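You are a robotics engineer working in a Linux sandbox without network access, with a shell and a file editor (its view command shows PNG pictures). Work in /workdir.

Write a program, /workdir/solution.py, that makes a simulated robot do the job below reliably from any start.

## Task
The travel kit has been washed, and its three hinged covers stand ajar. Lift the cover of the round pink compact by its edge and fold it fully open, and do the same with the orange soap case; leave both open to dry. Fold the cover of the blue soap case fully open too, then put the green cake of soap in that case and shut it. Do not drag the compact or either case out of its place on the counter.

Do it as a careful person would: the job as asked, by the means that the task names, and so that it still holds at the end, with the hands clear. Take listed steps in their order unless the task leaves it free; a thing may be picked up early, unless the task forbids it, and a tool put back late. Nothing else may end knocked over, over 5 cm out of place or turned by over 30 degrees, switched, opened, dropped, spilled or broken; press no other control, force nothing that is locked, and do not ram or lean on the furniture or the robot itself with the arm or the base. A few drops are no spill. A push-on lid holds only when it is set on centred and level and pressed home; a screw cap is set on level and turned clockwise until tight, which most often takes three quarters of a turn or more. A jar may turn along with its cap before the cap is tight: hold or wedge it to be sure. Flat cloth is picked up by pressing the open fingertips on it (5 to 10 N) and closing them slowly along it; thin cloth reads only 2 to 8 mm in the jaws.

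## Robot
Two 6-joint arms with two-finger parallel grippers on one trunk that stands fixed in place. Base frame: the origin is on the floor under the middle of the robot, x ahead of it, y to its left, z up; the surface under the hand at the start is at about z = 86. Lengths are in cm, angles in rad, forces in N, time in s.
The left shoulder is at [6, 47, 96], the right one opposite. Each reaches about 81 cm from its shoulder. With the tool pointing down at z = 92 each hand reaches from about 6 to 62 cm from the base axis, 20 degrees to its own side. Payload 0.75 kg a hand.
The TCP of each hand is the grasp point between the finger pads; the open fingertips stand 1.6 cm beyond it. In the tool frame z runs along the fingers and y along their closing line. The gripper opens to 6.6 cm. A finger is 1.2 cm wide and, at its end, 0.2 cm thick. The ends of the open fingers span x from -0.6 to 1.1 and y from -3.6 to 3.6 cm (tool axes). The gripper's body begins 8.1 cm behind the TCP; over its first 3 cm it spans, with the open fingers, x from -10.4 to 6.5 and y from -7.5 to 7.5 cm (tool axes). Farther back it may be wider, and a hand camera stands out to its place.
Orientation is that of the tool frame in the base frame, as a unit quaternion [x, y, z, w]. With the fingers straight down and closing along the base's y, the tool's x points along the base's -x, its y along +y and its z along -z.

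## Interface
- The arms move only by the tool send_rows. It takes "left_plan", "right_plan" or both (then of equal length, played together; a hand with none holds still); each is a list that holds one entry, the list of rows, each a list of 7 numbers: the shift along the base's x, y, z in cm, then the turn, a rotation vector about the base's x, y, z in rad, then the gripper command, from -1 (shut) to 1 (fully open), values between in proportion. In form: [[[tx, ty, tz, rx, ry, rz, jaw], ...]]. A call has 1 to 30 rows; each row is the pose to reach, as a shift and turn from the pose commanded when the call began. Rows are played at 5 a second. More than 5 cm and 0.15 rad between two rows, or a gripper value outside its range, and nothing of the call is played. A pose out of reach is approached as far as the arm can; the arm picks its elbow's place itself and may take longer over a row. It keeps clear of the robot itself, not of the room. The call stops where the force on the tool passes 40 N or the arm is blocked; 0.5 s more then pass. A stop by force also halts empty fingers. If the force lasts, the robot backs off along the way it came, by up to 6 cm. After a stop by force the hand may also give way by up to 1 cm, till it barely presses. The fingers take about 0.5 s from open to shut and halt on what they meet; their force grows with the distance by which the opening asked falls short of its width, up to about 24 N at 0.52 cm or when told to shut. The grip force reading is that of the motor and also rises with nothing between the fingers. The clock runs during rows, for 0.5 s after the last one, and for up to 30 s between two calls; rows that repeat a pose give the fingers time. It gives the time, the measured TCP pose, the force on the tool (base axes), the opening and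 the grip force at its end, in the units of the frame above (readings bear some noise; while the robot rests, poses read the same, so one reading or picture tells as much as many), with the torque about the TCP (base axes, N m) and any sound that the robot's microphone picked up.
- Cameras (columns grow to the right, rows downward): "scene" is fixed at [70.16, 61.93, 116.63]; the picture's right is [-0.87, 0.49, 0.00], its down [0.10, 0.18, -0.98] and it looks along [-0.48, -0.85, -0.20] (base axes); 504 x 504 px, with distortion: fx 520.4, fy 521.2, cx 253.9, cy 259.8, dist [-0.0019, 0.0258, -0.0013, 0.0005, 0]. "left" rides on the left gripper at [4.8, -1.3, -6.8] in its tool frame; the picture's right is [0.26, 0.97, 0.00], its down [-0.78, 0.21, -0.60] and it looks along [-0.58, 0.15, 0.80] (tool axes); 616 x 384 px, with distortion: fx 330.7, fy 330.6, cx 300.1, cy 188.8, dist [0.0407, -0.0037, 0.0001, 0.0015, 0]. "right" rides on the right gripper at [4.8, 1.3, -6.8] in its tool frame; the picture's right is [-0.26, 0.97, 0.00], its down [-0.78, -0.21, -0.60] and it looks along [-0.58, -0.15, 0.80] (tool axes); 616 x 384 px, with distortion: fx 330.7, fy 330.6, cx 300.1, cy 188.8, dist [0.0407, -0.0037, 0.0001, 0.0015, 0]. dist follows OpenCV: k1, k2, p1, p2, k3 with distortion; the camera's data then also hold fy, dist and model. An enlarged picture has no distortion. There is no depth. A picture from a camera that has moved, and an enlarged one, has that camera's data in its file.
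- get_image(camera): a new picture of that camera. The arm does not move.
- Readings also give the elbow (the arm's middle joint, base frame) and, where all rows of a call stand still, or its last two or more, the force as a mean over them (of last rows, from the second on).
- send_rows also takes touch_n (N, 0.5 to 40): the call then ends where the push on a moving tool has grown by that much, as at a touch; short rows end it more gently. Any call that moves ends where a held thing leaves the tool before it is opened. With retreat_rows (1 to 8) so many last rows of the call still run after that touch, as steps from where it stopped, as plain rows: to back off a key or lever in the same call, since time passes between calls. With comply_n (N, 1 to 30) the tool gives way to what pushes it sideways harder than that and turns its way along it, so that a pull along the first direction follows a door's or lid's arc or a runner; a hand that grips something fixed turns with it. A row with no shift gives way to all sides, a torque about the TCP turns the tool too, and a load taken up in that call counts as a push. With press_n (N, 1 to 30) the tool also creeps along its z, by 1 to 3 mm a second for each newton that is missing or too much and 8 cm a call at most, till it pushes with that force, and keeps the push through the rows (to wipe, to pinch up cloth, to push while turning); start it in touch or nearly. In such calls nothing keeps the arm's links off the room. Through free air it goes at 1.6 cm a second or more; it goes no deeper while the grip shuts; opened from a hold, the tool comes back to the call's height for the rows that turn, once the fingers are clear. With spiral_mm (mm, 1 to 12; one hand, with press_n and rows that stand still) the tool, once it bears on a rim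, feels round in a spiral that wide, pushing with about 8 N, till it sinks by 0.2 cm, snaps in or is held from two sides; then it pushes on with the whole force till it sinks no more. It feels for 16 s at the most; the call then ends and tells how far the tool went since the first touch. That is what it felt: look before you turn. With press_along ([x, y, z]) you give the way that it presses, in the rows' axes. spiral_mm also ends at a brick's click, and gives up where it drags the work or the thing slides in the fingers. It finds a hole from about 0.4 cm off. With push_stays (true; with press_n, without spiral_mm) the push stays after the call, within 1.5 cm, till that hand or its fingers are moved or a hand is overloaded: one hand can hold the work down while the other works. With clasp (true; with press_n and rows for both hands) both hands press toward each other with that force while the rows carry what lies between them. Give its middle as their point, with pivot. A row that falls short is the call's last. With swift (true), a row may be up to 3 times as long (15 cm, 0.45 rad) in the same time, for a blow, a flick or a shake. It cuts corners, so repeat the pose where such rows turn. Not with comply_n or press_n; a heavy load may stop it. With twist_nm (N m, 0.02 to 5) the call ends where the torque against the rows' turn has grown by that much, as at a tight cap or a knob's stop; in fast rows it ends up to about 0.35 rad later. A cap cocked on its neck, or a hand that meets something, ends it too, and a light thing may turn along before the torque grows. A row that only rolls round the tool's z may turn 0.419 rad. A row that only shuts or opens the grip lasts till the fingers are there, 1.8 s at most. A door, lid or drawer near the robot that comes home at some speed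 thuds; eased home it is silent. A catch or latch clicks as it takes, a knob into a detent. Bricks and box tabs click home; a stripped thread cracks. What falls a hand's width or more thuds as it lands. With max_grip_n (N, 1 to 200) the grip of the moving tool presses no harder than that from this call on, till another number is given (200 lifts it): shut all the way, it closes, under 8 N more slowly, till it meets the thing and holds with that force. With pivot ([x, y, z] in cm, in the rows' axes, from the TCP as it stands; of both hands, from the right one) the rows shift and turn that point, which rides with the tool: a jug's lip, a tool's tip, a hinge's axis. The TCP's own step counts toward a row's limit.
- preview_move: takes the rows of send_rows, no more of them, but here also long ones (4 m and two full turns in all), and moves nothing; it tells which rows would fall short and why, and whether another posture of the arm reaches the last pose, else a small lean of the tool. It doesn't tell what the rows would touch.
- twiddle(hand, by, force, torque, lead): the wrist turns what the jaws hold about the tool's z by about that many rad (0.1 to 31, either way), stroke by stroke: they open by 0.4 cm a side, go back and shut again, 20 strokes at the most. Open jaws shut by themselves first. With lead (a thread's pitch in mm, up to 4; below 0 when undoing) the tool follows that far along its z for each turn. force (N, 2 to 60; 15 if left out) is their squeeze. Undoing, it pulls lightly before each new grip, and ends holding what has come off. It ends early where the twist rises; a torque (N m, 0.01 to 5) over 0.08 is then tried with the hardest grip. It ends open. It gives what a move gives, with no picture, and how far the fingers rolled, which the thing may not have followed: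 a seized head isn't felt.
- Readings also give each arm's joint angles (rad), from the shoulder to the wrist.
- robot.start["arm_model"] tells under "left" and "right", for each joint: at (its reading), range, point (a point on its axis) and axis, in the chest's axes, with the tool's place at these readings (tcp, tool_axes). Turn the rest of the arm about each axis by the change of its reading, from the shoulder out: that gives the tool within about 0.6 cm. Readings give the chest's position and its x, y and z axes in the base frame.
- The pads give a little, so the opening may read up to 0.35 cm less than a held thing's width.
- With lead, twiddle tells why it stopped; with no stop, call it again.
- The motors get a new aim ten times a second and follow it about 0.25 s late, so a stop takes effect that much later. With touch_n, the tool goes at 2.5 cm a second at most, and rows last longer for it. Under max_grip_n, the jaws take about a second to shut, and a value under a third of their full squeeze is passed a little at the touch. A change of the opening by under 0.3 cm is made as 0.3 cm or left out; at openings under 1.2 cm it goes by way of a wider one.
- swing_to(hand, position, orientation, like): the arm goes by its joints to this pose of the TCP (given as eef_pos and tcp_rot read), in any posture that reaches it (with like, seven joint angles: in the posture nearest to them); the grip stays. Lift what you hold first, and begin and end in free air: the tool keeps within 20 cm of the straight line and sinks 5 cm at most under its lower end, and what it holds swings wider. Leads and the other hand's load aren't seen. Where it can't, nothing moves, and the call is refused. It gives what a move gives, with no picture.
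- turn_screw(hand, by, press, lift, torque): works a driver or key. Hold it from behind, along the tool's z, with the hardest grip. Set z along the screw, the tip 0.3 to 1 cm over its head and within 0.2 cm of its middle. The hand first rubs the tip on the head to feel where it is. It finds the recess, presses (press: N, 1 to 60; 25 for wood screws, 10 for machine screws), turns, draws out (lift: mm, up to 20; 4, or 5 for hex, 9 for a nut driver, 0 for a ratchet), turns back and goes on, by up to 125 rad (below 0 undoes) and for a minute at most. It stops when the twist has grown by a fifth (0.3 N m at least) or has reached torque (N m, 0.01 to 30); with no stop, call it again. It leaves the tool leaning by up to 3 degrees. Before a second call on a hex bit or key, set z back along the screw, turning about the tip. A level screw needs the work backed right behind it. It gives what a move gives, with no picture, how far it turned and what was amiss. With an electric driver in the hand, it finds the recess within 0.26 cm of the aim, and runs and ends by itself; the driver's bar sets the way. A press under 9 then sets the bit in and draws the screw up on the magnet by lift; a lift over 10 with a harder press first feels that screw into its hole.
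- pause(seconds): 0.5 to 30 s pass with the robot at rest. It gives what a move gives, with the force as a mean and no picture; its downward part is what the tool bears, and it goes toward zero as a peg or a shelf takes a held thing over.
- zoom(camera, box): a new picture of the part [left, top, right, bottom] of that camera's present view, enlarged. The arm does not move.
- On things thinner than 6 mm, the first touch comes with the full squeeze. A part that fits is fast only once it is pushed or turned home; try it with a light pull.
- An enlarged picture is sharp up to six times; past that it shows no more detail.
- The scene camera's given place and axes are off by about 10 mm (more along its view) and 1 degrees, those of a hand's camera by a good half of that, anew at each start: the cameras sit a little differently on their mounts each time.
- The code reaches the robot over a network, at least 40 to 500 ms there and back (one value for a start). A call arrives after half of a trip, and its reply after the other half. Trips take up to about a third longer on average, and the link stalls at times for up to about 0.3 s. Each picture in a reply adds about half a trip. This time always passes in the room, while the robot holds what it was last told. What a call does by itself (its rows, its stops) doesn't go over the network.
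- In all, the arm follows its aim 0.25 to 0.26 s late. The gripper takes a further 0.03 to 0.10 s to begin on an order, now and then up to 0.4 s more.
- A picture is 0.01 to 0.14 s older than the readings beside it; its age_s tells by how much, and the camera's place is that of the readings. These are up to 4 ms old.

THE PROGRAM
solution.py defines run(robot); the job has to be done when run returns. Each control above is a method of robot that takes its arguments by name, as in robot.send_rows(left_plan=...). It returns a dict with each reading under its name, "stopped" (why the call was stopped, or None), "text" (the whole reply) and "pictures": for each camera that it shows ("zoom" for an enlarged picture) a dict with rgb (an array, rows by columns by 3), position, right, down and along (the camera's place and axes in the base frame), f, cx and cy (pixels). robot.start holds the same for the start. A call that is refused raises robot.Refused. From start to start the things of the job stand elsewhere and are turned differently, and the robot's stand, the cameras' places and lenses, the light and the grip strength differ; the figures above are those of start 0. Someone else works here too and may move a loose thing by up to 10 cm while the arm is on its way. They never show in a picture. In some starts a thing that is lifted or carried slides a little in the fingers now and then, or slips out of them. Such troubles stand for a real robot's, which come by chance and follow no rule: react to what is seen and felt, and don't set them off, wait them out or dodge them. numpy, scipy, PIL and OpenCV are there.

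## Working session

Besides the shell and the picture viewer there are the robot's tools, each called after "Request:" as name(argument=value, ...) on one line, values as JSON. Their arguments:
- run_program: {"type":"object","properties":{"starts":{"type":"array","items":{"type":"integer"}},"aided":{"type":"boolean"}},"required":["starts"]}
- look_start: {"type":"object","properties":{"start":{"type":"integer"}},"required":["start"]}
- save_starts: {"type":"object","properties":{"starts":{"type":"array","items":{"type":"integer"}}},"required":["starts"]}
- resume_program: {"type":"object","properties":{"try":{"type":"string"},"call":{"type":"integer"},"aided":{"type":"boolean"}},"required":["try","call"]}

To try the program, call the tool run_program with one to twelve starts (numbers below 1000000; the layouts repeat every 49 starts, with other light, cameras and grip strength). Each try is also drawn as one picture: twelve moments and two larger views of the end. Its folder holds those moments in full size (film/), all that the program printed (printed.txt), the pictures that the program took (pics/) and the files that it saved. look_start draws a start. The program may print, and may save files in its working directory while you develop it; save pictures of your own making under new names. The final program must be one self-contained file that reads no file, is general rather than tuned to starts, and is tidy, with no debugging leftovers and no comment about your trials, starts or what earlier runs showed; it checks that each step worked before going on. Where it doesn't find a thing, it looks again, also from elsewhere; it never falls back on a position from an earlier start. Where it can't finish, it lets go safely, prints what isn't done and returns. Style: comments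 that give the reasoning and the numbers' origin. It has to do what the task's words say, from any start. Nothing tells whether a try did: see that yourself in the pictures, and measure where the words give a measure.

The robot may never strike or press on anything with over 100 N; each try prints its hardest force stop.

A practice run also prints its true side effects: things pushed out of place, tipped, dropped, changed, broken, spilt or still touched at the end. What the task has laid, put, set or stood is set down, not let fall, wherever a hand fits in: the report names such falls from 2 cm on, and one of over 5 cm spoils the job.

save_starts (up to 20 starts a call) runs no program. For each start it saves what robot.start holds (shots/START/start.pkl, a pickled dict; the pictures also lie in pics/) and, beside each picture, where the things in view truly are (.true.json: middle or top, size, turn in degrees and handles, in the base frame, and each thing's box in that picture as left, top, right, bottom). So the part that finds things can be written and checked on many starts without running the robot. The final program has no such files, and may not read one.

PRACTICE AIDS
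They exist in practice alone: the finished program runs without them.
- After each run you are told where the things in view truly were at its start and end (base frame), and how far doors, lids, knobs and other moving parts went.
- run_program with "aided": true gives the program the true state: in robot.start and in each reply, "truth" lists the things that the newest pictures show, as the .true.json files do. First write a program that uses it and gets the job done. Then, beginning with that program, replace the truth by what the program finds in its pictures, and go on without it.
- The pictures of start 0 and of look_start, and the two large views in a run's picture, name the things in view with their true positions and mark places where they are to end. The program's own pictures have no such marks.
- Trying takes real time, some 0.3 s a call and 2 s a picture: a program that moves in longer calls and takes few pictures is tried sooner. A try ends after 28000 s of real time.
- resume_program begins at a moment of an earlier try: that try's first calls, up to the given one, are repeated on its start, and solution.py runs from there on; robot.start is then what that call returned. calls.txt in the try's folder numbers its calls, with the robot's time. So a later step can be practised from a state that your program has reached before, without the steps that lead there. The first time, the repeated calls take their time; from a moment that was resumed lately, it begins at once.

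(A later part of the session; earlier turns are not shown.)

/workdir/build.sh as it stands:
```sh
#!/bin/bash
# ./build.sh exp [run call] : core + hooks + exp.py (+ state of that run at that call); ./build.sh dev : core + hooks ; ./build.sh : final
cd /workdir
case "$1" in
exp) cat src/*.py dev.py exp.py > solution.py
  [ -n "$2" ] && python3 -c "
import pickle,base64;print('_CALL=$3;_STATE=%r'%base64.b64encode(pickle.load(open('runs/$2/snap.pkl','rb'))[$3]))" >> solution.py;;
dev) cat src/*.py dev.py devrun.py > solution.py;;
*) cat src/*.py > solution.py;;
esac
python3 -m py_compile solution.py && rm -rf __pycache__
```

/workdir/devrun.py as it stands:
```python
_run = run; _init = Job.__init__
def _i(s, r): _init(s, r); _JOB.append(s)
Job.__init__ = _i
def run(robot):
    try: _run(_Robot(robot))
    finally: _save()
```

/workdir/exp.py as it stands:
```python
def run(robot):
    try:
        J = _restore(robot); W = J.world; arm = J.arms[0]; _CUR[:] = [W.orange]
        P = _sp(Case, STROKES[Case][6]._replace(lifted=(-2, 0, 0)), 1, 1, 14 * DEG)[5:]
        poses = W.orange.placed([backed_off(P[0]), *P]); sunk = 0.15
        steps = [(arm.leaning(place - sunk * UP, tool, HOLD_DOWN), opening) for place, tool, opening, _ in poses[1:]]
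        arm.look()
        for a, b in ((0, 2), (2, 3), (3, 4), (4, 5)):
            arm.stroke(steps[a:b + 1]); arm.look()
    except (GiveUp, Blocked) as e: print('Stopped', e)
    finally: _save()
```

```bash
cd /workdir; cat src/62_soap.py src/64_shut.py
```

```text
# ---------------------------------------------------------------- moving the soap
# The soap is gripped across its width. The hand may pitch freely about the closing line, which
# lets it reach far; what it pitches or rolls between taking and leaving the soap tilts the soap.

GRIP_HEIGHT = 1.4  # high, so that the soap hangs low in the case; from 2 cm up its round top squeezes out
RELEASE_GAP = 5.55  # the soap's 5.2 and a little
CARRY_HEIGHT = 4.3  # of the soap's underside: over the rim, but low in case it slips out
SEARCH_STEPS = 2000  # the longest ways round a cover take about 1000
RAKE_GAP = 2.0  # for pushing the soap; between fingertips so far apart it cannot turn away
FINGERTIPS = np.array([0.2, 0, TIP])


class Hold(NamedTuple):
    """A way to have the fingers across the soap, or across the case: tool axes in that frame."""
    cost: float
    pitch: float
    tool: np.ndarray
    wrist: float  # the last joint's angle


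class Carry(NamedTuple):
    cost: float
    arm: Arm
    take: np.ndarray
    target: Thing
    leave: np.ndarray


def tips_at(height, tool):
    """The pose that has the fingertips, which are 1 cm wide, with their lower corner at this height."""
    return (height + 0.5 * abs(tool[2, 0])) * UP - tool @ FINGERTIPS, tool


def holds(arm, thing):
    """The ways in which an arm can get at the soap or into the case, and back out."""
    world, (origin, heading), found = arm.world, thing.frame(), []
    if thing.shape is Soap and world.clearance(Soap.base @ heading.T + origin + CARRY_HEIGHT * UP, [thing])[0] < 0:
        return []  # it would be lifted into a cover
    # On the soap, the fingers need room all the way as they shut, or they would take a wall with it.
    height, openings, rolls = ((GRIP_HEIGHT, (FULL_GAP, 5.9, 5.2), [0]) if thing.shape is Soap
                               else (2.7, [RELEASE_GAP], range(-32, 33, 8)))
    for flip, pitch, roll in product((90, -90), range(-48, 49, 8), rolls):
        tool = about_y(roll * DEG) @ about_z(flip * DEG) @ about_y(np.pi - pitch * DEG)
        poses = thing.placed([tips_at(height, tool), backed_off(tips_at(height, tool))])
        postures = np.array([arm.joints(*pose) for pose in poses])
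        cost = posture_cost(postures)
        room = np.min([arm.room(postures, opening, [world.soap, thing]) for opening in openings]) if cost < np.inf else 0
        if room > 0.3:
            # Slanting fingers get less deep into the case, which leaves the soap a longer fall.
            found.append(Hold(cost + 2 * shortfall(room, 2) + (pitch / 90) ** 2 + (roll / 18) ** 2, pitch, tool, postures[0, 5]))
    return found


def carries(arm, takes, target, leaves):
    """Pairs of holds. The soap may come down tilted by 16 degrees end to end. It turns the short
    way round, which must not lead past the wrist's stop."""
    return [Carry(take.cost + leave.cost + ((take.pitch - leave.pitch) / 25) ** 2, arm, take.tool, target, leave.tool)
            for take in takes for leave in leaves if abs(take.pitch - leave.pitch) <= 16 and abs(take.wrist - leave.wrist) < 2.8]


def release_pose(target, soap, tool):
    """The lowest pose in which the held soap (points in the tool frame) can be let go: on the
    counter, or else with neither it nor the opened fingers touching the case."""
    soap = soap @ tool.T
    middle = (soap.min(0) + soap.max(0)) / 2
    if target.shape is Soap:
        return target.placed([(-np.r_[middle[:2], soap[:, 2].min()], tool)])[0]
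    fingers = np.vstack(both_fingers(finger_points(np.arange(0, 5, 0.15), 3), RELEASE_GAP)) @ tool.T
    for height, aside in product(np.arange(1.6, 6, 0.1), (0, 0.15, -0.15, 0.3, -0.3)):
        place = np.array([aside, 0, height]) - middle
        if Case.base_distance(fingers + place - 0.25 * UP).min() > 0 and Case.base_distance(soap + place).min() > 0.1:
            break
    return target.placed([(place, tool)])[0]


def raised(place, tool, soap):
    """This pose lifted till the held soap is at the height for carrying."""
    return place + (COUNTER + CARRY_HEIGHT - (soap @ tool.T + place)[:, 2].min()) * UP, tool


def carry_route(arm, start, goal, soap, limit=np.inf):
    """The cost and the postures of a way that carries the soap between two poses, low and round the open
    covers: soap that slipped over a cover would tip its case. An A* search in steps of 2 cm and 0.2 rad."""
    world, way, swing = arm.world, goal[0] - start[0], turn_vector(goal[1] @ start[1].T)
    ends = first, last = (0, 0, 0), (int(np.linalg.norm(way) / 2) + 1, 0, int(np.linalg.norm(swing) / 0.2) + 1)
    grid = np.c_[way / last[0], 2 * unit(np.cross(UP, way + 1e-6)), np.zeros(3)]
    tools = [turn(share * swing) @ start[1] for share in np.linspace(0, 1, last[2] + 1)]
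    loads = [np.vstack([soap, hand_points(RELEASE_GAP)]) @ tool.T + start[0] for tool in tools]
    loads = [np.vstack([load[load[:, 2] < COUNTER + 12], load[::9]]) for load in loads]  # covers stand under 11 cm

    @cache
    def posture(node):
        return arm.joints(start[0] + grid @ node, tools[node[2]])

    def room(node, before):
        """From the things, from clutter, and from what the soap would fall on; here and half a step back."""
        load = np.vstack([loads[node[2]] + grid @ np.add(node, other) / 2 for other in (node, before)])
        return np.r_[world.clearance(load, [world.soap]),
                     world.clearance(load[:len(soap):4] - CARRY_HEIGHT * UP, [world.soap, world.blue])[0]]

    if joint_margin(np.array([posture(end) for end in ends])) < -0.05:
        return np.inf, None
    least = np.min([room(first, first), room(last, last), [1, 1, -np.inf]], 0) - 0.3
    source, sink = sorted(ends, key=lambda end: room(end, end)[0])  # from the tighter end, a search fails soonest
    queue, done = [(0.0, 0.0, [source])], set()
    while queue and len(done) < SEARCH_STEPS:
        _, cost, path = heappop(queue)
        node, before, q = path[-1], path[-2:][0], posture(path[-1])
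        if node in done or joint_margin(q) < -0.05 or np.abs(q - posture(before)).max() > 0.8:
            continue
        done.add(node)
        here = room(node, before)
        if np.any(here < least):
            continue
        if node == sink:
            return cost, np.array([posture(passed) for passed in (path if sink == last else path[::-1])])
        # Less room than 2.5 cm costs as much as a detour of so many steps; so does a stretched arm.
        cost += [12, 2, 4] @ np.maximum(1 - here / 2.5, 0) ** 2 + 6 * shortfall(q[2] - CRANK, 0.85)
        for step in product((-1, 0, 1), (-1, 0, 1), {0, np.sign(sink[2] - node[2])}):
            after, so_far = np.add(node, step), cost + np.linalg.norm(step)
            ahead = np.linalg.norm(after - sink)
            if so_far + ahead < limit:  # the way ahead counts 1.5 times: a near-best route is found much sooner
                heappush(queue, (so_far + 1.5 * ahead, so_far, path + [tuple(after)]))
    return np.inf, None


def best_workable(choices):
    """Of the cheapest carries, the best with its route counted in, and lookouts for the soap and the target."""
    least, best = np.inf, None
    for carry in sorted(choices, key=lambda carry: carry.cost)[:12]:
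        arm, grip = carry.arm, tips_at(GRIP_HEIGHT, carry.take)
        soap = (Soap.base - grip[0]) @ grip[1]
        start, goal = arm.world.soap.placed([grip])[0], release_pose(carry.target, soap, carry.leave)
        own = 25 * carry.cost  # in steps of a route; a further carry has to be better by 3 of them
        cost, route = carry_route(arm, raised(*start, soap), raised(*goal, soap), soap, least - own - 3)
        if route is not None:
            lookouts = [arm.lookout(thing, arm.joints(*backed_off(pose)), FULL_GAP)[1]
                        for thing, pose in ((arm.world.soap, start), (carry.target, goal))]
            if all(lookout is not None for lookout in lookouts):
                least, best = own + cost, (carry, *lookouts)
    return best


def cheapest(choices):
    return min((choice.cost for choice in choices), default=np.inf)


def plan_soap(world, arms, into_case, slack):
    """A carry of the soap into the blue case; or, if that is not yet wanted or costs over `slack` more
    than it need, to a spot on the counter from which it is easier: nearer the other arm, lying another
    way or clear of a cover. Gives None if no hand can take the soap."""
    def best_carry(takes, target, leaves, limit=np.inf):
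        return best_workable([c for arm in arms for c in carries(arm, takes[arm], target, leaves[arm]) if c.cost < limit])

    takes = {arm: holds(arm, world.soap) for arm in arms}
    with world.blue.supposed_open(Case.full_open):
        leaves = {arm: holds(arm, world.blue) for arm in arms}
    least = min(map(cheapest, leaves.values()))
    direct = best_carry(takes, world.blue, leaves) if into_case else None
    if direct and direct[0].cost < least + slack:
        return direct
    if not any(takes.values()):
        return None
    spots = sorted(product(range(22, 46, 4), range(-16, 17, 4)), key=lambda spot: np.linalg.norm(spot - world.soap.pose[:2]))
    for spot, heading in product(spots, np.arange(0, 180, 30) * DEG):
        with world.blue.supposed_open(Case.full_open), world.soap.supposed_at(np.r_[spot, heading, 0]):
            if min(world.clearance(Soap.base * [0, 0, 1] + [*spot, COUNTER], [world.soap])) < 7:
                continue
            target, there = copy(world.soap), {arm: holds(arm, world.soap) for arm in arms}
            easy = best_carry(there, world.blue, leaves, least + slack / 2)
        plan = easy and best_carry(takes, target, there, min(map(cheapest, takes.values())) + 2.5 * slack)
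        if plan:
            return plan
    return direct


def awkwardness(arms, soap):
    return min(cheapest(holds(arm, soap)) for arm in arms)


def rakes(way):
    """Tool axes that have the fingers side by side across this heading, with their cost."""
    for flip, pitch, roll in product((0, np.pi), range(-48, 49, 16), range(-45, 46, 15)):
        tool = about_z(way) @ turn([roll * DEG, 0, 0]) @ about_y(np.pi - pitch * DEG) @ about_z(flip)
        yield (roll / 40) ** 2 + (min(pitch, 0) / 40) ** 2, tool


def raking(places, tool):
    """The stroke that goes through these places, and ends by drawing back one step."""
    stroke = [(place, tool, RAKE_GAP, None) for place in places]
    return [backed_off(stroke[0]), *stroke, stroke[-2], backed_off(stroke[-2])]


def slides(thing, way, distance, height):
    """Strokes that slide a thing this far, pushing on its side at this height, with their cost.
    `way` is a heading in the thing's frame."""
    (origin, heading), step = thing.frame(), about_z(way)[:, 0]
    for awkward, tool in rakes(way):
        hand, place = (hand_points(RAKE_GAP) @ tool.T) @ heading.T + origin, tips_at(height, tool)[0]
        while thing.distance(hand + heading @ place).min() < 0:
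            place = place - 0.2 * step
        poses = raking([place - step, *np.linspace(place, place + distance * step, int(distance) + 1)], tool)
        if thing.distance(hand + heading @ poses[0][0]).min() > 0.8:
            yield awkward, poses


def shoving_choices(arms, soap):
    """Pushes that slide the soap lengthwise or sideways to where it can be taken, with their cost."""
    world, (origin, heading) = arms[0].world, soap.frame()
    for way, distance in product(np.arange(4) * np.pi / 2, (4, 7, 10)):
        shifts = np.outer(np.arange(distance + 1), about_z(way)[:, 0])
        rooms = [min(world.clearance((Soap.base + shift) @ heading.T + origin, [soap])) for shift in shifts]
        rub = min(rooms[0], 0.5) - min(rooms)  # how far the soap would push what it slides along
        with soap.supposed_at(soap.pose + np.r_[heading[:2] @ shifts[-1], 0, 0]):
            cost = awkwardness(arms, soap) + 5 * max(rub, 0) + 0.05 * distance
        if rub <= 0.5 and cost < np.inf:
            yield from ((cost + awkward, poses) for awkward, poses in slides(soap, way, distance, 0.8))


def brushing_choices(case, spot, across):
    """Sweeps at the height of the case's rim that lay the soap flat, in the case's frame. Soap that leans
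    on the case goes in if its middle is within the walls, and else off; elsewhere it is pushed over."""
    origin, heading = case.frame()
    spot = (spot - origin) @ heading * [1, 1, 0]
    out = spot - np.clip(spot, [0, -1.6, 0], [0, 1.6, 0])  # from the line that has the walls 3.2 cm off
    beyond, out = np.linalg.norm(out) - 3.2, unit(out)
    wall = spot - beyond * out
    sweeps = ([(wall, -out, 0)] if beyond < 0 else [(wall, out, 7)] if beyond < 4
              else [(spot, side * across @ heading, 4) for side in (1, -1)])
    for middle, way, past in sweeps:
        for awkward, tool in rakes(np.arctan2(way[1], way[0])):
            hand = hand_points(RAKE_GAP) @ tool.T
            level = middle - tool @ FINGERTIPS * [1, 1, 0] + (3.6 - hand[:, 2].min()) * UP
            poses = raking(level + np.outer(np.arange(-4, past + 1), way), tool)
            if all(from_cover(Case, hand + place, case.pose[3]).min() > 1 for place, *_ in poses):
                yield awkward, poses


# ---------------------------------------------------------------- shutting a cover
# With the soap in it, the base stays put under a push that is square to the cover; a push down on
# a cover that leans back would slide it. So a finger first gets behind the cover and brings it
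# over, and then the shut fingers press it home from above.

BROUGHT_OVER = 55 * DEG
# Places on the cover's outer face for the fingertip, from the hinge and 1 cm or more from its edges.
SPOTS = np.array([(-5.6, 0, 1.1), (-5, 3.3, 1.1), (-5, -3.3, 1.1), (-5.9, 3.7, 1.1), (-5.9, -3.7, 1.1)])
STANDOFF = 1.0  # the finger comes and goes this far from the cover


def push_poses(tool, opening, spot, start, until):
    """A stroke in which a finger, its tip over `spot` on the cover, pushes it without sliding on
    it. Gives how squarely it pushes (a cosine), or None if it would slip off or the hand would touch."""
    def outward(angle):
        return about_y(angle if until else angle / 2) @ UP  # past upright, a push from above will do

    fingers, finger = both_fingers(FINGER, opening), np.sign(tool[:, 1] @ outward(start))
    pushing = (fingers[int(finger < 0)] if opening else np.vstack(fingers)) @ tool.T
    place = Case.hinge + about_y(start) @ spot - tool @ (FINGERTIPS + [0, finger * opening / 2, 0]) + 3 * outward(start)
    angles = np.linspace(start, until, int((start - until) / (12 * DEG)) + 2)
    poses, square = [], 1.0
    for angle in angles:
        for _ in range(3 if poses else 6):
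            gaps = from_cover(Case, pushing + place, angle)
            place = place - gaps.min() * outward(angle)
        square = min(square, from_cover(Case, pushing + place + STANDOFF * outward(angle), angle).min() / STANDOFF)
        if abs(gaps.min()) > 0.1 or square < 0.7:
            return None
        poses.append((place, tool, opening, angle))
        lever = pushing[gaps.argmin()] + place - Case.hinge
        place = place + about_y(angles[1] - angles[0]) @ lever - lever
    first, last = [(place + STANDOFF * outward(angle), tool, opening, angle) for place, _, _, angle in (poses[0], poses[-1])]
    hand = hand_points(opening) @ tool.T
    for place, _, _, angle in [backed_off(end, share * APPROACH) for end in (first, last) for share in (0, 0.25, 0.5, 1)]:
        if min(from_cover(Case, hand + place, angle).min(), Case.base_distance(hand + place).min()) < 0.7:
            return None
    if min(Case.base_distance(hand + place).min() for place, *_ in poses) < 0.5:
        return None
    return square, [backed_off(first), first, *poses, last, backed_off(last)]


def shutting_choices(arms, thing):
    """Pushes on the cover as it stands, the handiest first, with their cost."""
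    start = thing.pose[3]
    until, openings, spots = (BROUGHT_OVER, (0, FULL_GAP), SPOTS) if start > BROUGHT_OVER + 25 * DEG else (0, [0], SPOTS[:1])
    middle, tools = Case.hinge + about_y(start) @ SPOTS[0], []
    for heading, pitch, roll in product(range(0, 360, 6), (15, 25, 35, 43, 51, 57, 62, 66, 69, 72, 76, 80), (-20, 0, 20, 160, 180, 200)):
        along = about_z(heading * DEG) @ about_y(np.pi - pitch * DEG) @ UP
        # The fingers close across the cover to hook it, and level to press it.
        tool = np.roll(axes(along, about_y(start) @ UP if until else np.cross(UP, along)), -1, 1) @ about_z((roll + 90) * DEG)
        for arm in arms:
            q = arm.joints(*thing.placed([(middle - 3 * along, tool)])[0])
            if joint_margin(q) > 0:
                tools.append((posture_cost(q) + 3 * shortfall(min(arm.room([q], 0.0, [thing])), SAFE_ROOM + 1), tool))
    for (_, tool), opening, spot in product(sorted(tools, key=lambda entry: entry[0]), openings, spots):
        found = push_poses(tool, opening, spot, start, until)
        if found:  # a push off the middle tends to turn the base
            yield 3 * (1 - found[0]) + 0.1 * abs(spot[1]), found[1]
```

```bash
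cd /workdir; ./build.sh && cp solution.py solution_074.py && rm -rf src_bak_1231b && cp -r src src_bak_1231b && wc solution.py && grep -n "print(\|open(\|truth" solution.py; awk 'length>135' solution.py | wc -l
```

```text
 1858 12843 98084 solution.py
298:    def supposed_open(self, angle):
1354:    with world.blue.supposed_open(Case.full_open):
1364:        with world.blue.supposed_open(Case.full_open), world.soap.supposed_at(np.r_[spot, heading, 0]):
1661:        with compact.supposed_open(self.world.free_angle(compact)), orange.supposed_open(self.world.free_angle(orange)):
1670:    def leave_open(self):
1792:            with self.world.blue.supposed_open(Case.full_open):
1857:        print(f"Stopped: {trouble}. Not done: {', '.join(name for name, _ in steps)}.")
1
```

Request:
run_program(starts=[428,429,433,434,436,437,438,439,476,466])

```text
start 428: the program ran to its end; ended at 382 s after 190 calls; force stops 0; side effects: none; picture: runs/074_start428/film.png
truly, at the start (base frame, cm): compact lid middle [46.5, -24.0, 90.0], turned to 50.0 degrees (shut 0.0, open 125.0); soap case lid middle [49.4, -4.1, 91.5], turned to 29.8 degrees (shut 0.0, open 130.0); soap case lid middle [35.7, 9.0, 91.5], turned to 29.8 degrees (shut 0.0, open 130.0); cake of soap middle [33.7, -11.6, 87.3], turned -162.0 degrees; soap case middle [49.2, -3.4, 87.6], turned -166.0 degrees; soap case middle [35.0, 9.0, 87.6], turned -90.0 degrees; folded glasses middle [51.9, -71.0, 88.1], turned -85.0 degrees; silver bangle middle [52.9, -87.0, 86.6], turned 0.0 degrees; press stud middle [51.6, 21.5, 86.7], turned -96.0 degrees; press stud middle [54.1, 21.6, 86.7], turned -91.0 degrees; stud tray middle [53.9, 23.0, 86.7], turned -90.0 degrees; press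 stud middle [54.1, 24.4, 86.7], turned -100.0 degrees; measuring jug middle [54.9, -49.0, 93.2], turned -60.0 degrees; powder compact middle [45.0, -24.0, 86.5], turned -90.0 degrees; soaking bowl middle [56.9, -105.0, 90.0], turned -90.0 degrees; cleaner start button middle [67.3, -90.0, 88.6], slid to -0.0 (shut 0.0, open 0.3)
truly, at the end (base frame, cm): compact lid middle [50.7, -23.8, 89.8], turned to 125.0 degrees (shut 0.0, open 125.0); soap case lid middle [48.5, -3.8, 89.8], turned to -0.0 degrees (shut 0.0, open 130.0); soap case lid middle [41.2, 9.1, 91.6], turned to 130.0 degrees (shut 0.0, open 130.0); cake of soap middle [48.3, -3.9, 87.7], turned -169.0 degrees; soap case middle [48.5, -3.8, 87.6], turned -168.0 degrees; measuring jug middle [54.9, -49.0, 93.2], turned -60.0 degrees; powder compact middle [45.0, -23.9, 86.5], turned -89.0 degrees; folded glasses middle [51.9, -71.0, 88.1], turned -85.0 degrees
truly, parts that move: compact lid turns from 0 (shut) to 125 (open) degrees: 50 at the start, 49.9 to 125 on the way, 125 at the end; soap case lid turns from 0 (shut) to 130 (open) degrees: 29.8 at the start, 29.8 to 29.8 on the way, 29.8 at the end; soap case lid turns from 0 (shut) to 130 (open) degrees: 29.8 at the start, 29.8 to 29.8 on the way, 29.8 at the end; cleaner start button slides from 0 (shut) to 3 (open) mm: -0 at the start, -0 to -0 on the way, -0 at the end; platform top drawer slides from 0 (shut) to 346 (open) mm: 0 at the start, 0 to 0 on the way, 0 at the end; platform third drawer slides from 0 (shut) to 346 (open) mm: 0 at the start, 0 to 0 on the way, 0 at the end; soap case lid turns from 0 (shut) to 130 (open) degrees: 29.8 at the start, 29.8 to 29.8 on the way, 29.8 at the end; soap case lid turns from 0 (shut)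 to 130 (open) degrees: 29.8 at the start, 29.8 to 29.8 on the way, 29.8 at the end

start 429: the program ran to its end; ended at 394 s after 189 calls; force stops 0; side effects: none; picture: runs/074_start429/film.png
truly, at the start (base frame, cm): compact lid middle [34.4, -20.0, 90.0], turned to 50.0 degrees (shut 0.0, open 125.0); soap case lid middle [36.6, 0.4, 91.5], turned to 29.8 degrees (shut 0.0, open 130.0); soap case lid middle [23.6, 13.0, 91.5], turned to 29.8 degrees (shut 0.0, open 130.0); cake of soap middle [24.2, -10.8, 87.3], turned -6.0 degrees; soap case middle [37.2, 0.1, 87.6], turned 62.0 degrees; soap case middle [22.9, 13.0, 87.6], turned -90.0 degrees; powder compact middle [32.9, -20.0, 86.5], turned -90.0 degrees; press stud middle [51.6, 21.5, 86.7], turned -96.0 degrees; press stud middle [51.5, 24.2, 86.7], turned -100.0 degrees; press stud middle [54.1, 21.6, 86.7], turned -91.0 degrees; press stud middle [51.8, 26.8, 86.7], turned -88.0 degrees; dosing cup middle [52.8, -29.0, 89.0], turned 0.0 degrees; stud tray middle [53.9, 23.0, 86.7], turned -90.0 degrees; press stud middle [54.1, 24.4, 86.7], turned -100.0 degrees; press stud middle [54.2, 26.9, 86.7], turned -99.0 degrees; measuring jug middle [42.7, -45.0, 93.2], turned -60.0 degrees
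truly, at the end (base frame, cm): compact lid middle [38.7, -19.9, 89.8], turned to 125.0 degrees (shut 0.0, open 125.0); soap case lid middle [37.0, -0.3, 89.8], turned to -0.0 degrees (shut 0.0, open 130.0); soap case lid middle [28.8, 12.5, 91.6], turned to 130.0 degrees (shut 0.0, open 130.0); cake of soap middle [37.0, -0.2, 87.7], turned 61.0 degrees; soap case middle [37.0, -0.2, 87.6], turned 61.0 degrees; measuring jug middle [42.7, -45.0, 93.2], turned -60.0 degrees; folded glasses middle [39.8, -67.0, 88.1], turned -85.0 degrees; powder compact middle [33.0, -19.9, 86.5], turned -90.0 degrees; dosing cup middle [52.8, -29.0, 89.0], turned 0.0 degrees; soap case middle [22.8, 12.7, 87.6], turned -92.0 degrees; press stud middle [51.6, 21.5, 86.7], turned -96.0 degrees
truly, parts that move: compact lid turns from 0 (shut) to 125 (open) degrees: 50 at the start, 49.9 to 125 on the way, 125 at the end; soap case lid turns from 0 (shut) to 130 (open) degrees: 29.8 at the start, 29.8 to 29.8 on the way, 29.8 at the end; soap case lid turns from 0 (shut) to 130 (open) degrees: 29.8 at the start, 29.8 to 29.8 on the way, 29.8 at the end; soap case lid turns from 0 (shut) to 130 (open) degrees: 29.8 at the start, 29.8 to 29.8 on the way, 29.8 at the end; soap case lid turns from 0 (shut) to 130 (open) degrees: 52.8 at the start, 52.8 to 52.8 on the way, 52.8 at the end; soap case lid turns from 0 (shut) to 130 (open) degrees: 59.3 at the start, 59.3 to 59.3 on the way, 59.3 at the end; soap case lid turns from 0 (shut) to 130 (open) degrees: 64.8 at the start, 64.8 to 64.8 on the way, 64.8 at the end; soap case lid turns from 0 (shut) to 130 (open) degrees: 66.7 at the start, 66.7 to 66.7 on the way, 66.7 at the end

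start 433: the program ran to its end; ended at 381 s after 186 calls; force stops 0; side effects: none; picture: runs/074_start433/film.png
truly, at the start (base frame, cm): compact lid middle [42.9, -20.0, 90.0], turned to 50.0 degrees (shut 0.0, open 125.0); soap case lid middle [46.2, -3.1, 91.5], turned to 29.8 degrees (shut 0.0, open 130.0); soap case lid middle [32.1, 13.0, 91.5], turned to 29.8 degrees (shut 0.0, open 130.0); cake of soap middle [28.7, -12.2, 87.3], turned -55.0 degrees; soap case middle [46.6, -3.7, 87.6], turned 33.0 degrees; soap case middle [31.4, 13.0, 87.6], turned -90.0 degrees; powder compact middle [41.4, -20.0, 86.5], turned -90.0 degrees; press stud middle [56.6, 21.5, 86.7], turned -96.0 degrees; press stud middle [56.5, 24.2, 86.7], turned -100.0 degrees; press stud middle [59.1, 21.6, 86.7], turned -91.0 degrees; press stud middle [56.8, 26.8, 86.7], turned -88.0 degrees; stud tray middle [58.9, 23.0, 86.7], turned -90.0 degrees; press stud middle [59.1, 24.4, 86.7], turned -100.0 degrees; press stud middle [59.2, 26.9, 86.7], turned -99.0 degrees; dosing cup middle [61.3, -29.0, 89.0], turned 0.0 degrees; measuring jug middle [51.3, -45.0, 93.2], turned -60.0 degrees
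truly, at the end (base frame, cm): compact lid middle [47.2, -19.8, 89.8], turned to 125.0 degrees (shut 0.0, open 125.0); soap case lid middle [46.6, -3.8, 89.8], turned to -0.0 degrees (shut 0.0, open 130.0); soap case lid middle [37.3, 13.0, 91.6], turned to 130.0 degrees (shut 0.0, open 130.0); cake of soap middle [46.6, -3.7, 87.7], turned 34.0 degrees; soap case middle [46.6, -3.8, 87.6], turned 33.0 degrees; measuring jug middle [51.3, -45.0, 93.2], turned -60.0 degrees; folded glasses middle [48.3, -67.0, 88.1], turned -85.0 degrees; powder compact middle [41.4, -20.0, 86.5], turned -88.0 degrees; soap case middle [31.3, 13.0, 87.6], turned -90.0 degrees
truly, parts that move: compact lid turns from 0 (shut) to 125 (open) degrees: 50 at the start, 49.9 to 125 on the way, 125 at the end; soap case lid turns from 0 (shut) to 130 (open) degrees: 29.8 at the start, -0 to 129.7 on the way, -0 at the end; soap case lid turns from 0 (shut) to 130 (open) degrees: 29.8 at the start, 29.8 to 130 on the way, 130 at the end; press lever turns from 0 (shut) to 38 (open) degrees: -0 at the start, -0 to -0 on the way, -0 at the end; platform top drawer slides from 0 (shut) to 346 (open) mm: 0 at the start, 0 to 0 on the way, 0 at the end; platform third drawer slides from 0 (shut) to 346 (open) mm: 0 at the start, 0 to 0 on the way, 0 at the end; soap case lid turns from 0 (shut) to 130 (open) degrees: 50.3 at the start, 50.3 to 130 on the way, 130 at the end; soap case lid turns from 0 (shut) to 130 (open) degrees: 112.4 at the start, 112.4 to 128 on the way, 128 at the end

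start 434: the program ran to its end; ended at 393 s after 185 calls; force stops 0; side effects: none; picture: runs/074_start434/film.png
truly, at the start (base frame, cm): compact lid middle [46.5, -23.4, 90.0], turned to 50.0 degrees (shut 0.0, open 125.0); soap case lid middle [53.0, -3.7, 91.5], turned to 29.8 degrees (shut 0.0, open 130.0); soap case lid middle [35.7, 9.6, 91.5], turned to 29.8 degrees (shut 0.0, open 130.0); cake of soap middle [37.2, -4.8, 87.3], turned -139.0 degrees; soap case middle [53.1, -3.0, 87.6], turned 175.0 degrees; soap case middle [35.0, 9.6, 87.6], turned -90.0 degrees; powder compact middle [45.0, -23.4, 86.5], turned -90.0 degrees; press stud middle [51.6, 11.5, 86.7], turned -96.0 degrees; press stud middle [51.5, 14.2, 86.7], turned -100.0 degrees; press stud middle [51.8, 16.8, 86.7], turned -88.0 degrees; press stud middle [54.1, 11.6, 86.7], turned -91.0 degrees; stud tray middle [53.9, 13.0, 86.7], turned -90.0 degrees; press stud middle [54.1, 14.4, 86.7], turned -100.0 degrees; press stud middle [54.2, 16.9, 86.7], turned -99.0 degrees; tailor chalk middle [49.9, 25.9, 86.3], turned 20.0 degrees; thread spool middle [50.9, 34.0, 88.6], turned 0.0 degrees
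truly, at the end (base frame, cm): compact lid middle [50.8, -23.1, 89.8], turned to 125.0 degrees (shut 0.0, open 125.0); soap case lid middle [52.9, -3.7, 89.8], turned to -0.0 degrees (shut 0.0, open 130.0); soap case lid middle [41.5, 9.5, 91.6], turned to 130.0 degrees (shut 0.0, open 130.0); cake of soap middle [53.2, -3.3, 87.7], turned 180.0 degrees; soap case middle [52.9, -3.7, 87.6], turned 179.0 degrees; measuring jug middle [54.9, -48.5, 93.2], turned -60.0 degrees; thimble middle [48.9, 40.0, 87.1], turned 0.0 degrees; thread spool middle [50.9, 34.0, 88.6], turned 0.0 degrees; leather tab middle [51.9, 50.0, 86.2], turned -86.0 degrees; powder compact middle [45.0, -23.3, 86.5], turned -88.0 degrees; tailor chalk middle [49.9, 25.9, 86.3], turned 20.0 degrees; thread spool middle [58.9, 35.0, 88.6], turned 0.0 degrees; folded glasses middle [51.9, -70.4, 88.1], turned -85.0 degrees; leather tab middle [58.9, 51.0, 86.2], turned -86.0 degrees
truly, parts that move: compact lid turns from 0 (shut) to 125 (open) degrees: 50 at the start, 49.9 to 125 on the way, 125 at the end; soap case lid turns from 0 (shut) to 130 (open) degrees: 29.8 at the start, 29.8 to 130 on the way, 130 at the end; soap case lid turns from 0 (shut) to 130 (open) degrees: 29.8 at the start, 29.8 to 29.8 on the way, 29.8 at the end; press lever turns from 0 (shut) to 38 (open) degrees: -0 at the start, -0 to -0 on the way, -0 at the end; platform top drawer slides from 0 (shut) to 346 (open) mm: 0 at the start, 0 to 0 on the way, 0 at the end; peg jaw turns from 0 (shut) to 22 (open) degrees: -0 at the start, -0 to -0 on the way, -0 at the end; peg jaw turns from 0 (shut) to 22 (open) degrees: -0 at the start, -0 to -0 on the way, -0 at the end; soap case lid turns from 0 (shut) to 130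 (open) degrees: 29.8 at the start, 29.8 to 130 on the way, 130 at the end

start 436: the program ran to its end; ended at 428 s after 206 calls; force stops 0; side effects: none; picture: runs/074_start436/film.png
truly, at the start (base frame, cm): compact lid middle [37.3, -20.0, 90.0], turned to 50.0 degrees (shut 0.0, open 125.0); soap case lid middle [46.9, 0.3, 91.5], turned to 29.8 degrees (shut 0.0, open 130.0); soap case lid middle [26.5, 13.0, 91.5], turned to 29.8 degrees (shut 0.0, open 130.0); cake of soap middle [26.8, -5.3, 87.3], turned -16.0 degrees; soap case middle [46.4, 0.8, 87.6], turned -138.0 degrees; soap case middle [25.8, 13.0, 87.6], turned -90.0 degrees; powder compact middle [35.8, -20.0, 86.5], turned -90.0 degrees; dosing cup middle [55.7, -29.0, 89.0], turned 0.0 degrees; press stud middle [51.6, 21.5, 86.7], turned -96.0 degrees; measuring jug middle [45.7, -45.0, 93.2], turned -60.0 degrees; press stud middle [51.5, 24.2, 86.7], turned -100.0 degrees; press stud middle [54.1, 21.6, 86.7], turned -91.0 degrees; stud tray middle [53.9, 23.0, 86.7], turned -90.0 degrees; press stud middle [51.8, 26.8, 86.7], turned -88.0 degrees; press stud middle [54.1, 24.4, 86.7], turned -100.0 degrees; press stud middle [54.2, 26.9, 86.7], turned -99.0 degrees
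truly, at the end (base frame, cm): compact lid middle [41.5, -19.6, 89.8], turned to 125.0 degrees (shut 0.0, open 125.0); soap case lid middle [46.5, 0.6, 89.8], turned to -0.0 degrees (shut 0.0, open 130.0); soap case lid middle [31.7, 13.1, 91.6], turned to 130.0 degrees (shut 0.0, open 130.0); cake of soap middle [46.6, 0.5, 87.7], turned 40.0 degrees; soap case middle [46.5, 0.6, 87.6], turned -138.0 degrees; measuring jug middle [45.7, -45.0, 93.2], turned -60.0 degrees; folded glasses middle [42.7, -67.0, 88.1], turned -85.0 degrees; powder compact middle [35.7, -19.8, 86.5], turned -87.0 degrees; dosing cup middle [55.7, -29.0, 89.0], turned 0.0 degrees; press stud middle [51.5, 24.2, 86.7], turned -100.0 degrees; soap case middle [25.7, 13.1, 87.6], turned -90.0 degrees; press stud middle [54.1, 24.4, 86.7], turned -100.0 degrees
truly, parts that move: compact lid turns from 0 (shut) to 125 (open) degrees: 50 at the start, 49.9 to 125 on the way, 125 at the end; soap case lid turns from 0 (shut) to 130 (open) degrees: 29.8 at the start, 29.8 to 29.8 on the way, 29.8 at the end; soap case lid turns from 0 (shut) to 130 (open) degrees: 29.8 at the start, 29.8 to 61.3 on the way, 61.3 at the end; soap case lid turns from 0 (shut) to 130 (open) degrees: 29.8 at the start, 29.8 to 130 on the way, 130 at the end; soap case lid turns from 0 (shut) to 130 (open) degrees: 81.1 at the start, 81.1 to 130 on the way, 130 at the end; soap case lid turns from 0 (shut) to 130 (open) degrees: 116.6 at the start, 116.6 to 128.8 on the way, 128.8 at the end; soap case lid turns from 0 (shut) to 130 (open) degrees: 130 at the start, 130 to 130 on the way, 130 at the end; peg jaw turns from 0 (shut) to 22 (open) degrees: -0 at the start, -0 to -0 on the way, -0 at the end

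start 437: the program ran to its end; ended at 408 s after 197 calls; force stops 0; side effects: none; picture: runs/074_start437/film.png
truly, at the start (base frame, cm): compact lid middle [52.1, -25.0, 90.0], turned to 50.0 degrees (shut 0.0, open 125.0); soap case lid middle [61.2, -10.5, 91.5], turned to 29.8 degrees (shut 0.0, open 130.0); soap case lid middle [41.3, 8.0, 91.5], turned to 29.8 degrees (shut 0.0, open 130.0); cake of soap middle [37.3, -22.3, 87.3], turned -161.0 degrees; soap case middle [60.5, -10.5, 87.6], turned -88.0 degrees; soap case middle [40.6, 8.0, 87.6], turned -90.0 degrees; press stud middle [51.6, 16.5, 86.7], turned -96.0 degrees; press stud middle [51.5, 19.2, 86.7], turned -100.0 degrees; press stud middle [54.1, 16.6, 86.7], turned -91.0 degrees; press stud middle [51.8, 21.8, 86.7], turned -88.0 degrees; stud tray middle [53.9, 18.0, 86.7], turned -90.0 degrees; press stud middle [54.1, 19.4, 86.7], turned -100.0 degrees; press stud middle [54.2, 21.9, 86.7], turned -99.0 degrees; powder compact middle [50.6, -25.0, 86.5], turned -90.0 degrees; tailor chalk middle [49.9, 30.9, 86.3], turned 20.0 degrees; press lever middle [67.7, 9.0, 114.3], turned to -0.0 degrees (shut 0.0, open 38.0)
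truly, at the end (base frame, cm): compact lid middle [56.1, -24.8, 89.8], turned to 124.9 degrees (shut 0.0, open 125.0); soap case lid middle [60.5, -10.6, 89.8], turned to -0.0 degrees (shut 0.0, open 130.0); soap case lid middle [46.5, 8.1, 91.6], turned to 130.0 degrees (shut 0.0, open 130.0); cake of soap middle [61.0, -10.5, 87.7], turned -87.0 degrees; soap case middle [60.6, -10.6, 87.6], turned -87.0 degrees; thimble middle [48.9, 45.0, 87.1], turned 0.0 degrees; thread spool middle [50.9, 39.0, 88.6], turned 0.0 degrees; leather tab middle [51.9, 55.0, 86.2], turned -86.0 degrees; measuring jug middle [60.5, -50.0, 93.2], turned -60.0 degrees; tailor chalk middle [49.9, 30.9, 86.3], turned 20.0 degrees; thread spool middle [58.9, 40.0, 88.6], turned 0.0 degrees; powder compact middle [50.4, -25.1, 86.5], turned -87.0 degrees; leather tab middle [58.9, 56.0, 86.2], turned -86.0 degrees; bobbin middle [58.9, 33.0, 86.6], turned 0.0 degrees; press stud middle [51.8, 21.8, 86.7], turned -88.0 degrees
truly, parts that move: compact lid turns from 0 (shut) to 125 (open) degrees: 50 at the start, 49.9 to 125 on the way, 124.9 at the end; soap case lid turns from 0 (shut) to 130 (open) degrees: 29.8 at the start, 29.8 to 55.4 on the way, 54.8 at the end; soap case lid turns from 0 (shut) to 130 (open) degrees: 29.8 at the start, 29.8 to 29.8 on the way, 29.8 at the end; press lever turns from 0 (shut) to 38 (open) degrees: -0 at the start, -0 to -0 on the way, -0 at the end; platform top drawer slides from 0 (shut) to 346 (open) mm: 0 at the start, 0 to 0 on the way, 0 at the end; peg jaw turns from 0 (shut) to 22 (open) degrees: -0 at the start, -0 to -0 on the way, -0 at the end; soap case lid turns from 0 (shut) to 130 (open) degrees: 29.8 at the start, 29.8 to 130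 on the way, 130 at the end; soap case lid turns from 0 (shut) to 130 (open) degrees: 61.3 at the start, 61.3 to 61.3 on the way, 61.3 at the end

start 438: the program ran to its end; ended at 421 s after 210 calls; force stops 0; side effects: none; picture: runs/074_start438/film.png
truly, at the start (base frame, cm): compact lid middle [46.5, -9.6, 90.0], turned to 50.0 degrees (shut 0.0, open 125.0); soap case lid middle [52.2, 11.4, 91.5], turned to 29.8 degrees (shut 0.0, open 130.0); soap case lid middle [35.7, 23.4, 91.5], turned to 29.8 degrees (shut 0.0, open 130.0); cake of soap middle [31.6, 7.7, 87.3], turned -180.0 degrees; soap case middle [52.2, 10.7, 87.6], turned 0.0 degrees; folded glasses middle [51.9, -56.6, 88.1], turned -85.0 degrees; silver bangle middle [52.9, -72.6, 86.6], turned 0.0 degrees; soap case middle [35.0, 23.4, 87.6], turned -90.0 degrees; press stud middle [51.6, 21.5, 86.7], turned -96.0 degrees; press stud middle [51.5, 24.2, 86.7], turned -100.0 degrees; press stud middle [51.8, 26.8, 86.7], turned -88.0 degrees; press stud middle [54.1, 21.6, 86.7], turned -91.0 degrees; press stud middle [54.1, 24.4, 86.7], turned -100.0 degrees; stud tray middle [53.9, 23.0, 86.7], turned -90.0 degrees; tailor chalk middle [49.9, 35.9, 86.3], turned 20.0 degrees; press stud middle [54.2, 26.9, 86.7], turned -99.0 degrees
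truly, at the end (base frame, cm): compact lid middle [50.7, -9.4, 89.8], turned to 124.9 degrees (shut 0.0, open 125.0); soap case lid middle [51.8, 11.0, 89.8], turned to -0.0 degrees (shut 0.0, open 130.0); soap case lid middle [41.0, 23.3, 91.6], turned to 130.0 degrees (shut 0.0, open 130.0); cake of soap middle [51.7, 11.0, 87.7], turned 178.0 degrees; soap case middle [51.8, 11.0, 87.6], turned -3.0 degrees; folded glasses middle [51.9, -56.6, 88.1], turned -85.0 degrees; measuring jug middle [54.9, -34.6, 93.2], turned -60.0 degrees; soap case middle [35.0, 23.3, 87.6], turned -90.0 degrees; tailor chalk middle [49.9, 35.9, 86.3], turned 20.0 degrees; press stud middle [51.8, 26.8, 86.7], turned -88.0 degrees; press stud middle [51.5, 24.2, 86.7], turned -100.0 degrees; press stud middle [54.2, 26.9, 86.7], turned -99.0 degrees; press stud middle [54.1, 24.4, 86.7], turned -100.0 degrees; press stud middle [51.6, 21.5, 86.7], turned -96.0 degrees
truly, parts that move: compact lid turns from 0 (shut) to 125 (open) degrees: 50 at the start, 49.9 to 125 on the way, 124.9 at the end; soap case lid turns from 0 (shut) to 130 (open) degrees: 29.8 at the start, 29.8 to 29.8 on the way, 29.8 at the end; soap case lid turns from 0 (shut) to 130 (open) degrees: 29.8 at the start, 29.8 to 29.8 on the way, 29.8 at the end; press lever turns from 0 (shut) to 38 (open) degrees: -0 at the start, -0 to -0 on the way, -0 at the end; platform third drawer slides from 0 (shut) to 346 (open) mm: 0 at the start, 0 to 0 on the way, 0 at the end; soap case lid turns from 0 (shut) to 130 (open) degrees: 29.8 at the start, 29.8 to 130 on the way, 130 at the end; soap case lid turns from 0 (shut) to 130 (open) degrees: 53.5 at the start, 53.5 to 130 on the way, 130 at the end; soap case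 lid turns from 0 (shut) to 130 (open) degrees: 57.4 at the start, 57.4 to 57.4 on the way, 57.4 at the end

start 439: the program ran to its end; ended at 436 s after 208 calls; force stops 0; side effects: none; picture: runs/074_start439/film.png
truly, at the start (base frame, cm): compact lid middle [51.5, -13.4, 90.0], turned to 50.0 degrees (shut 0.0, open 125.0); soap case lid middle [53.9, 6.7, 91.5], turned to 29.8 degrees (shut 0.0, open 130.0); soap case lid middle [40.7, 19.6, 91.5], turned to 29.8 degrees (shut 0.0, open 130.0); cake of soap middle [40.7, -11.1, 87.3], turned 129.0 degrees; soap case middle [54.0, 7.4, 87.6], turned 170.0 degrees; soap case middle [40.0, 19.6, 87.6], turned -90.0 degrees; folded glasses middle [56.9, -60.4, 88.1], turned -85.0 degrees; silver bangle middle [57.9, -76.4, 86.6], turned 0.0 degrees; press stud middle [56.6, 21.5, 86.7], turned -96.0 degrees; press stud middle [56.5, 24.2, 86.7], turned -100.0 degrees; press stud middle [56.8, 26.8, 86.7], turned -88.0 degrees; press stud middle [59.1, 21.6, 86.7], turned -91.0 degrees; stud tray middle [58.9, 23.0, 86.7], turned -90.0 degrees; press stud middle [59.1, 24.4, 86.7], turned -100.0 degrees; powder compact middle [50.0, -13.4, 86.5], turned -90.0 degrees; press stud middle [59.2, 26.9, 86.7], turned -99.0 degrees
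truly, at the end (base frame, cm): compact lid middle [55.8, -13.2, 89.8], turned to 125.0 degrees (shut 0.0, open 125.0); soap case lid middle [53.5, 7.2, 89.8], turned to -0.0 degrees (shut 0.0, open 130.0); soap case lid middle [45.6, 19.8, 91.6], turned to 130.0 degrees (shut 0.0, open 130.0); cake of soap middle [53.2, 7.2, 87.7], turned 171.0 degrees; soap case middle [53.5, 7.2, 87.6], turned 172.0 degrees; measuring jug middle [59.9, -38.5, 93.2], turned -60.0 degrees; soap case middle [39.6, 19.9, 87.6], turned -91.0 degrees; folded glasses middle [56.9, -60.4, 88.1], turned -85.0 degrees
truly, parts that move: compact lid turns from 0 (shut) to 125 (open) degrees: 50 at the start, 49.9 to 125 on the way, 125 at the end; soap case lid turns from 0 (shut) to 130 (open) degrees: 29.8 at the start, 29.8 to 54.2 on the way, 54.2 at the end; soap case lid turns from 0 (shut) to 130 (open) degrees: 29.8 at the start, 29.8 to 29.8 on the way, 29.8 at the end; platform top drawer slides from 0 (shut) to 346 (open) mm: 0 at the start, 0 to 0 on the way, 0 at the end; peg jaw turns from 0 (shut) to 22 (open) degrees: -0 at the start, -0 to -0 on the way, -0 at the end; platform third drawer slides from 0 (shut) to 346 (open) mm: 0 at the start, 0 to 0 on the way, 0 at the end; press lever turns from 0 (shut) to 38 (open) degrees: -0 at the start, -0 to -0 on the way, -0 at the end; soap case lid turns from 0 (shut) to 130 (open) degrees: 29.8 at the start, 29.8 to 29.8 on the way, 29.8 at the end

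start 476: the program ran to its end; ended at 451 s after 211 calls; force stops 0; side effects: none; picture: runs/074_start476/film.png
truly, at the start (base frame, cm): compact lid middle [34.3, -25.0, 90.0], turned to 50.0 degrees (shut 0.0, open 125.0); soap case lid middle [41.3, -3.8, 91.5], turned to 29.8 degrees (shut 0.0, open 130.0); soap case lid middle [23.5, 8.0, 91.5], turned to 29.9 degrees (shut 0.0, open 130.0); cake of soap middle [31.3, -15.2, 87.3], turned -82.0 degrees; soap case middle [40.8, -3.3, 87.6], turned -136.0 degrees; soap case middle [22.8, 8.0, 87.6], turned -90.0 degrees; powder compact middle [32.8, -25.0, 86.5], turned -90.0 degrees; press stud middle [51.6, 16.5, 86.7], turned -96.0 degrees; press stud middle [51.5, 19.2, 86.7], turned -100.0 degrees; press stud middle [54.1, 16.6, 86.7], turned -91.0 degrees; stud tray middle [53.9, 18.0, 86.7], turned -90.0 degrees; press stud middle [51.8, 21.8, 86.7], turned -88.0 degrees; press stud middle [54.1, 19.4, 86.7], turned -100.0 degrees; press stud middle [54.2, 21.9, 86.7], turned -99.0 degrees; dosing cup middle [52.7, -34.0, 89.0], turned 0.0 degrees; measuring jug middle [42.7, -50.0, 93.2], turned -60.0 degrees
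truly, at the end (base frame, cm): compact lid middle [38.4, -25.1, 89.8], turned to 125.0 degrees (shut 0.0, open 125.0); soap case lid middle [40.2, -3.6, 89.8], turned to -0.0 degrees (shut 0.0, open 130.0); soap case lid middle [29.1, 7.4, 91.6], turned to 130.0 degrees (shut 0.0, open 130.0); cake of soap middle [40.1, -3.5, 87.7], turned -134.0 degrees; soap case middle [40.2, -3.6, 87.6], turned -133.0 degrees; measuring jug middle [42.7, -50.0, 93.2], turned -60.0 degrees; powder compact middle [32.7, -25.1, 86.5], turned -90.0 degrees; folded glasses middle [39.7, -72.0, 88.1], turned -85.0 degrees; dosing cup middle [52.7, -34.0, 89.0], turned 0.0 degrees
truly, parts that move: compact lid turns from 0 (shut) to 125 (open) degrees: 50 at the start, 49.9 to 125 on the way, 125 at the end; soap case lid turns from 0 (shut) to 130 (open) degrees: 29.8 at the start, 29.8 to 29.8 on the way, 29.8 at the end; soap case lid turns from 0 (shut) to 130 (open) degrees: 29.9 at the start, 29.8 to 29.9 on the way, 29.8 at the end; platform top drawer slides from 0 (shut) to 346 (open) mm: 0 at the start, 0 to 0 on the way, 0 at the end; soap case lid turns from 0 (shut) to 130 (open) degrees: 29.8 at the start, 29.8 to 29.8 on the way, 29.8 at the end; soap case lid turns from 0 (shut) to 130 (open) degrees: 54.8 at the start, 54.8 to 65.3 on the way, 65.3 at the end; soap case lid turns from 0 (shut) to 130 (open) degrees: 61.8 at the start, 61.8 to 61.8 on the way, 61.8 at the end; soap case lid turns from 0 (shut) to 130 (open) degrees: 67.9 at the start, 67.9 to 67.9 on the way, 67.9 at the end

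start 466: the program ran to its end; ended at 442 s after 207 calls; force stops 0; side effects: none; picture: runs/074_start466/film.png
truly, at the start (base frame, cm): compact lid middle [46.5, -14.0, 90.0], turned to 50.0 degrees (shut 0.0, open 125.0); soap case lid middle [56.1, 0.8, 91.5], turned to 29.8 degrees (shut 0.0, open 130.0); soap case lid middle [35.7, 19.0, 91.5], turned to 29.8 degrees (shut 0.0, open 130.0); cake of soap middle [38.4, -1.1, 87.3], turned 120.0 degrees; soap case middle [56.4, 1.4, 87.6], turned 153.0 degrees; soap case middle [35.0, 19.0, 87.6], turned -90.0 degrees; powder compact middle [45.0, -14.0, 86.5], turned -90.0 degrees; press stud middle [51.6, 31.5, 86.7], turned -96.0 degrees; press stud middle [51.5, 34.2, 86.7], turned -100.0 degrees; press stud middle [54.1, 31.6, 86.7], turned -91.0 degrees; stud tray middle [53.9, 33.0, 86.7], turned -90.0 degrees; press stud middle [51.8, 36.8, 86.7], turned -88.0 degrees; press stud middle [54.1, 34.4, 86.7], turned -100.0 degrees; press stud middle [54.2, 36.9, 86.7], turned -99.0 degrees; press lever middle [67.7, 24.0, 114.3], turned to -0.0 degrees (shut 0.0, open 38.0); measuring jug middle [54.9, -39.1, 93.2], turned -60.0 degrees
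truly, at the end (base frame, cm): compact lid middle [50.8, -13.8, 89.8], turned to 125.0 degrees (shut 0.0, open 125.0); soap case lid middle [56.1, 1.1, 89.8], turned to -0.0 degrees (shut 0.0, open 130.0); soap case lid middle [40.8, 19.0, 91.6], turned to 130.0 degrees (shut 0.0, open 130.0); cake of soap middle [56.2, 1.1, 87.7], turned 156.0 degrees; soap case middle [56.1, 1.1, 87.6], turned 154.0 degrees; thread spool middle [50.9, 54.0, 88.6], turned 0.0 degrees; measuring jug middle [54.9, -39.1, 93.2], turned -60.0 degrees; tailor chalk middle [49.9, 45.9, 86.3], turned 20.0 degrees; folded glasses middle [51.9, -61.0, 88.1], turned -85.0 degrees; press stud middle [51.8, 36.8, 86.7], turned -88.0 degrees; press stud middle [51.5, 34.2, 86.7], turned -100.0 degrees; press stud middle [54.2, 36.9, 86.7], turned -99.0 degrees; press stud middle [51.6, 31.5, 86.7], turned -96.0 degrees; soap case middle [34.8, 19.0, 87.6], turned -90.0 degrees; press stud middle [54.1, 34.4, 86.7], turned -100.0 degrees; stud tray middle [53.9, 33.0, 86.7], turned -90.0 degrees
truly, parts that move: compact lid turns from 0 (shut) to 125 (open) degrees: 50 at the start, 49.9 to 125 on the way, 125 at the end; soap case lid turns from 0 (shut) to 130 (open) degrees: 29.8 at the start, 29.8 to 29.8 on the way, 29.8 at the end; soap case lid turns from 0 (shut) to 130 (open) degrees: 29.8 at the start, 29.8 to 29.8 on the way, 29.8 at the end; press lever turns from 0 (shut) to 38 (open) degrees: -0 at the start, -0 to -0 on the way, -0 at the end; platform top drawer slides from 0 (shut) to 346 (open) mm: 0 at the start, 0 to 0 on the way, 0 at the end; peg jaw turns from 0 (shut) to 22 (open) degrees: -0 at the start, -0 to -0 on the way, -0 at the end; soap case lid turns from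 0 (shut) to 130 (open) degrees: 48.8 at the start, 48.8 to 48.8 on the way, 48.8 at the end; soap case lid turns from 0 (shut) to 130 (open) degrees: 52.4 at the start, 52.4 to 59.7 on the way, 59.7 at the end
```

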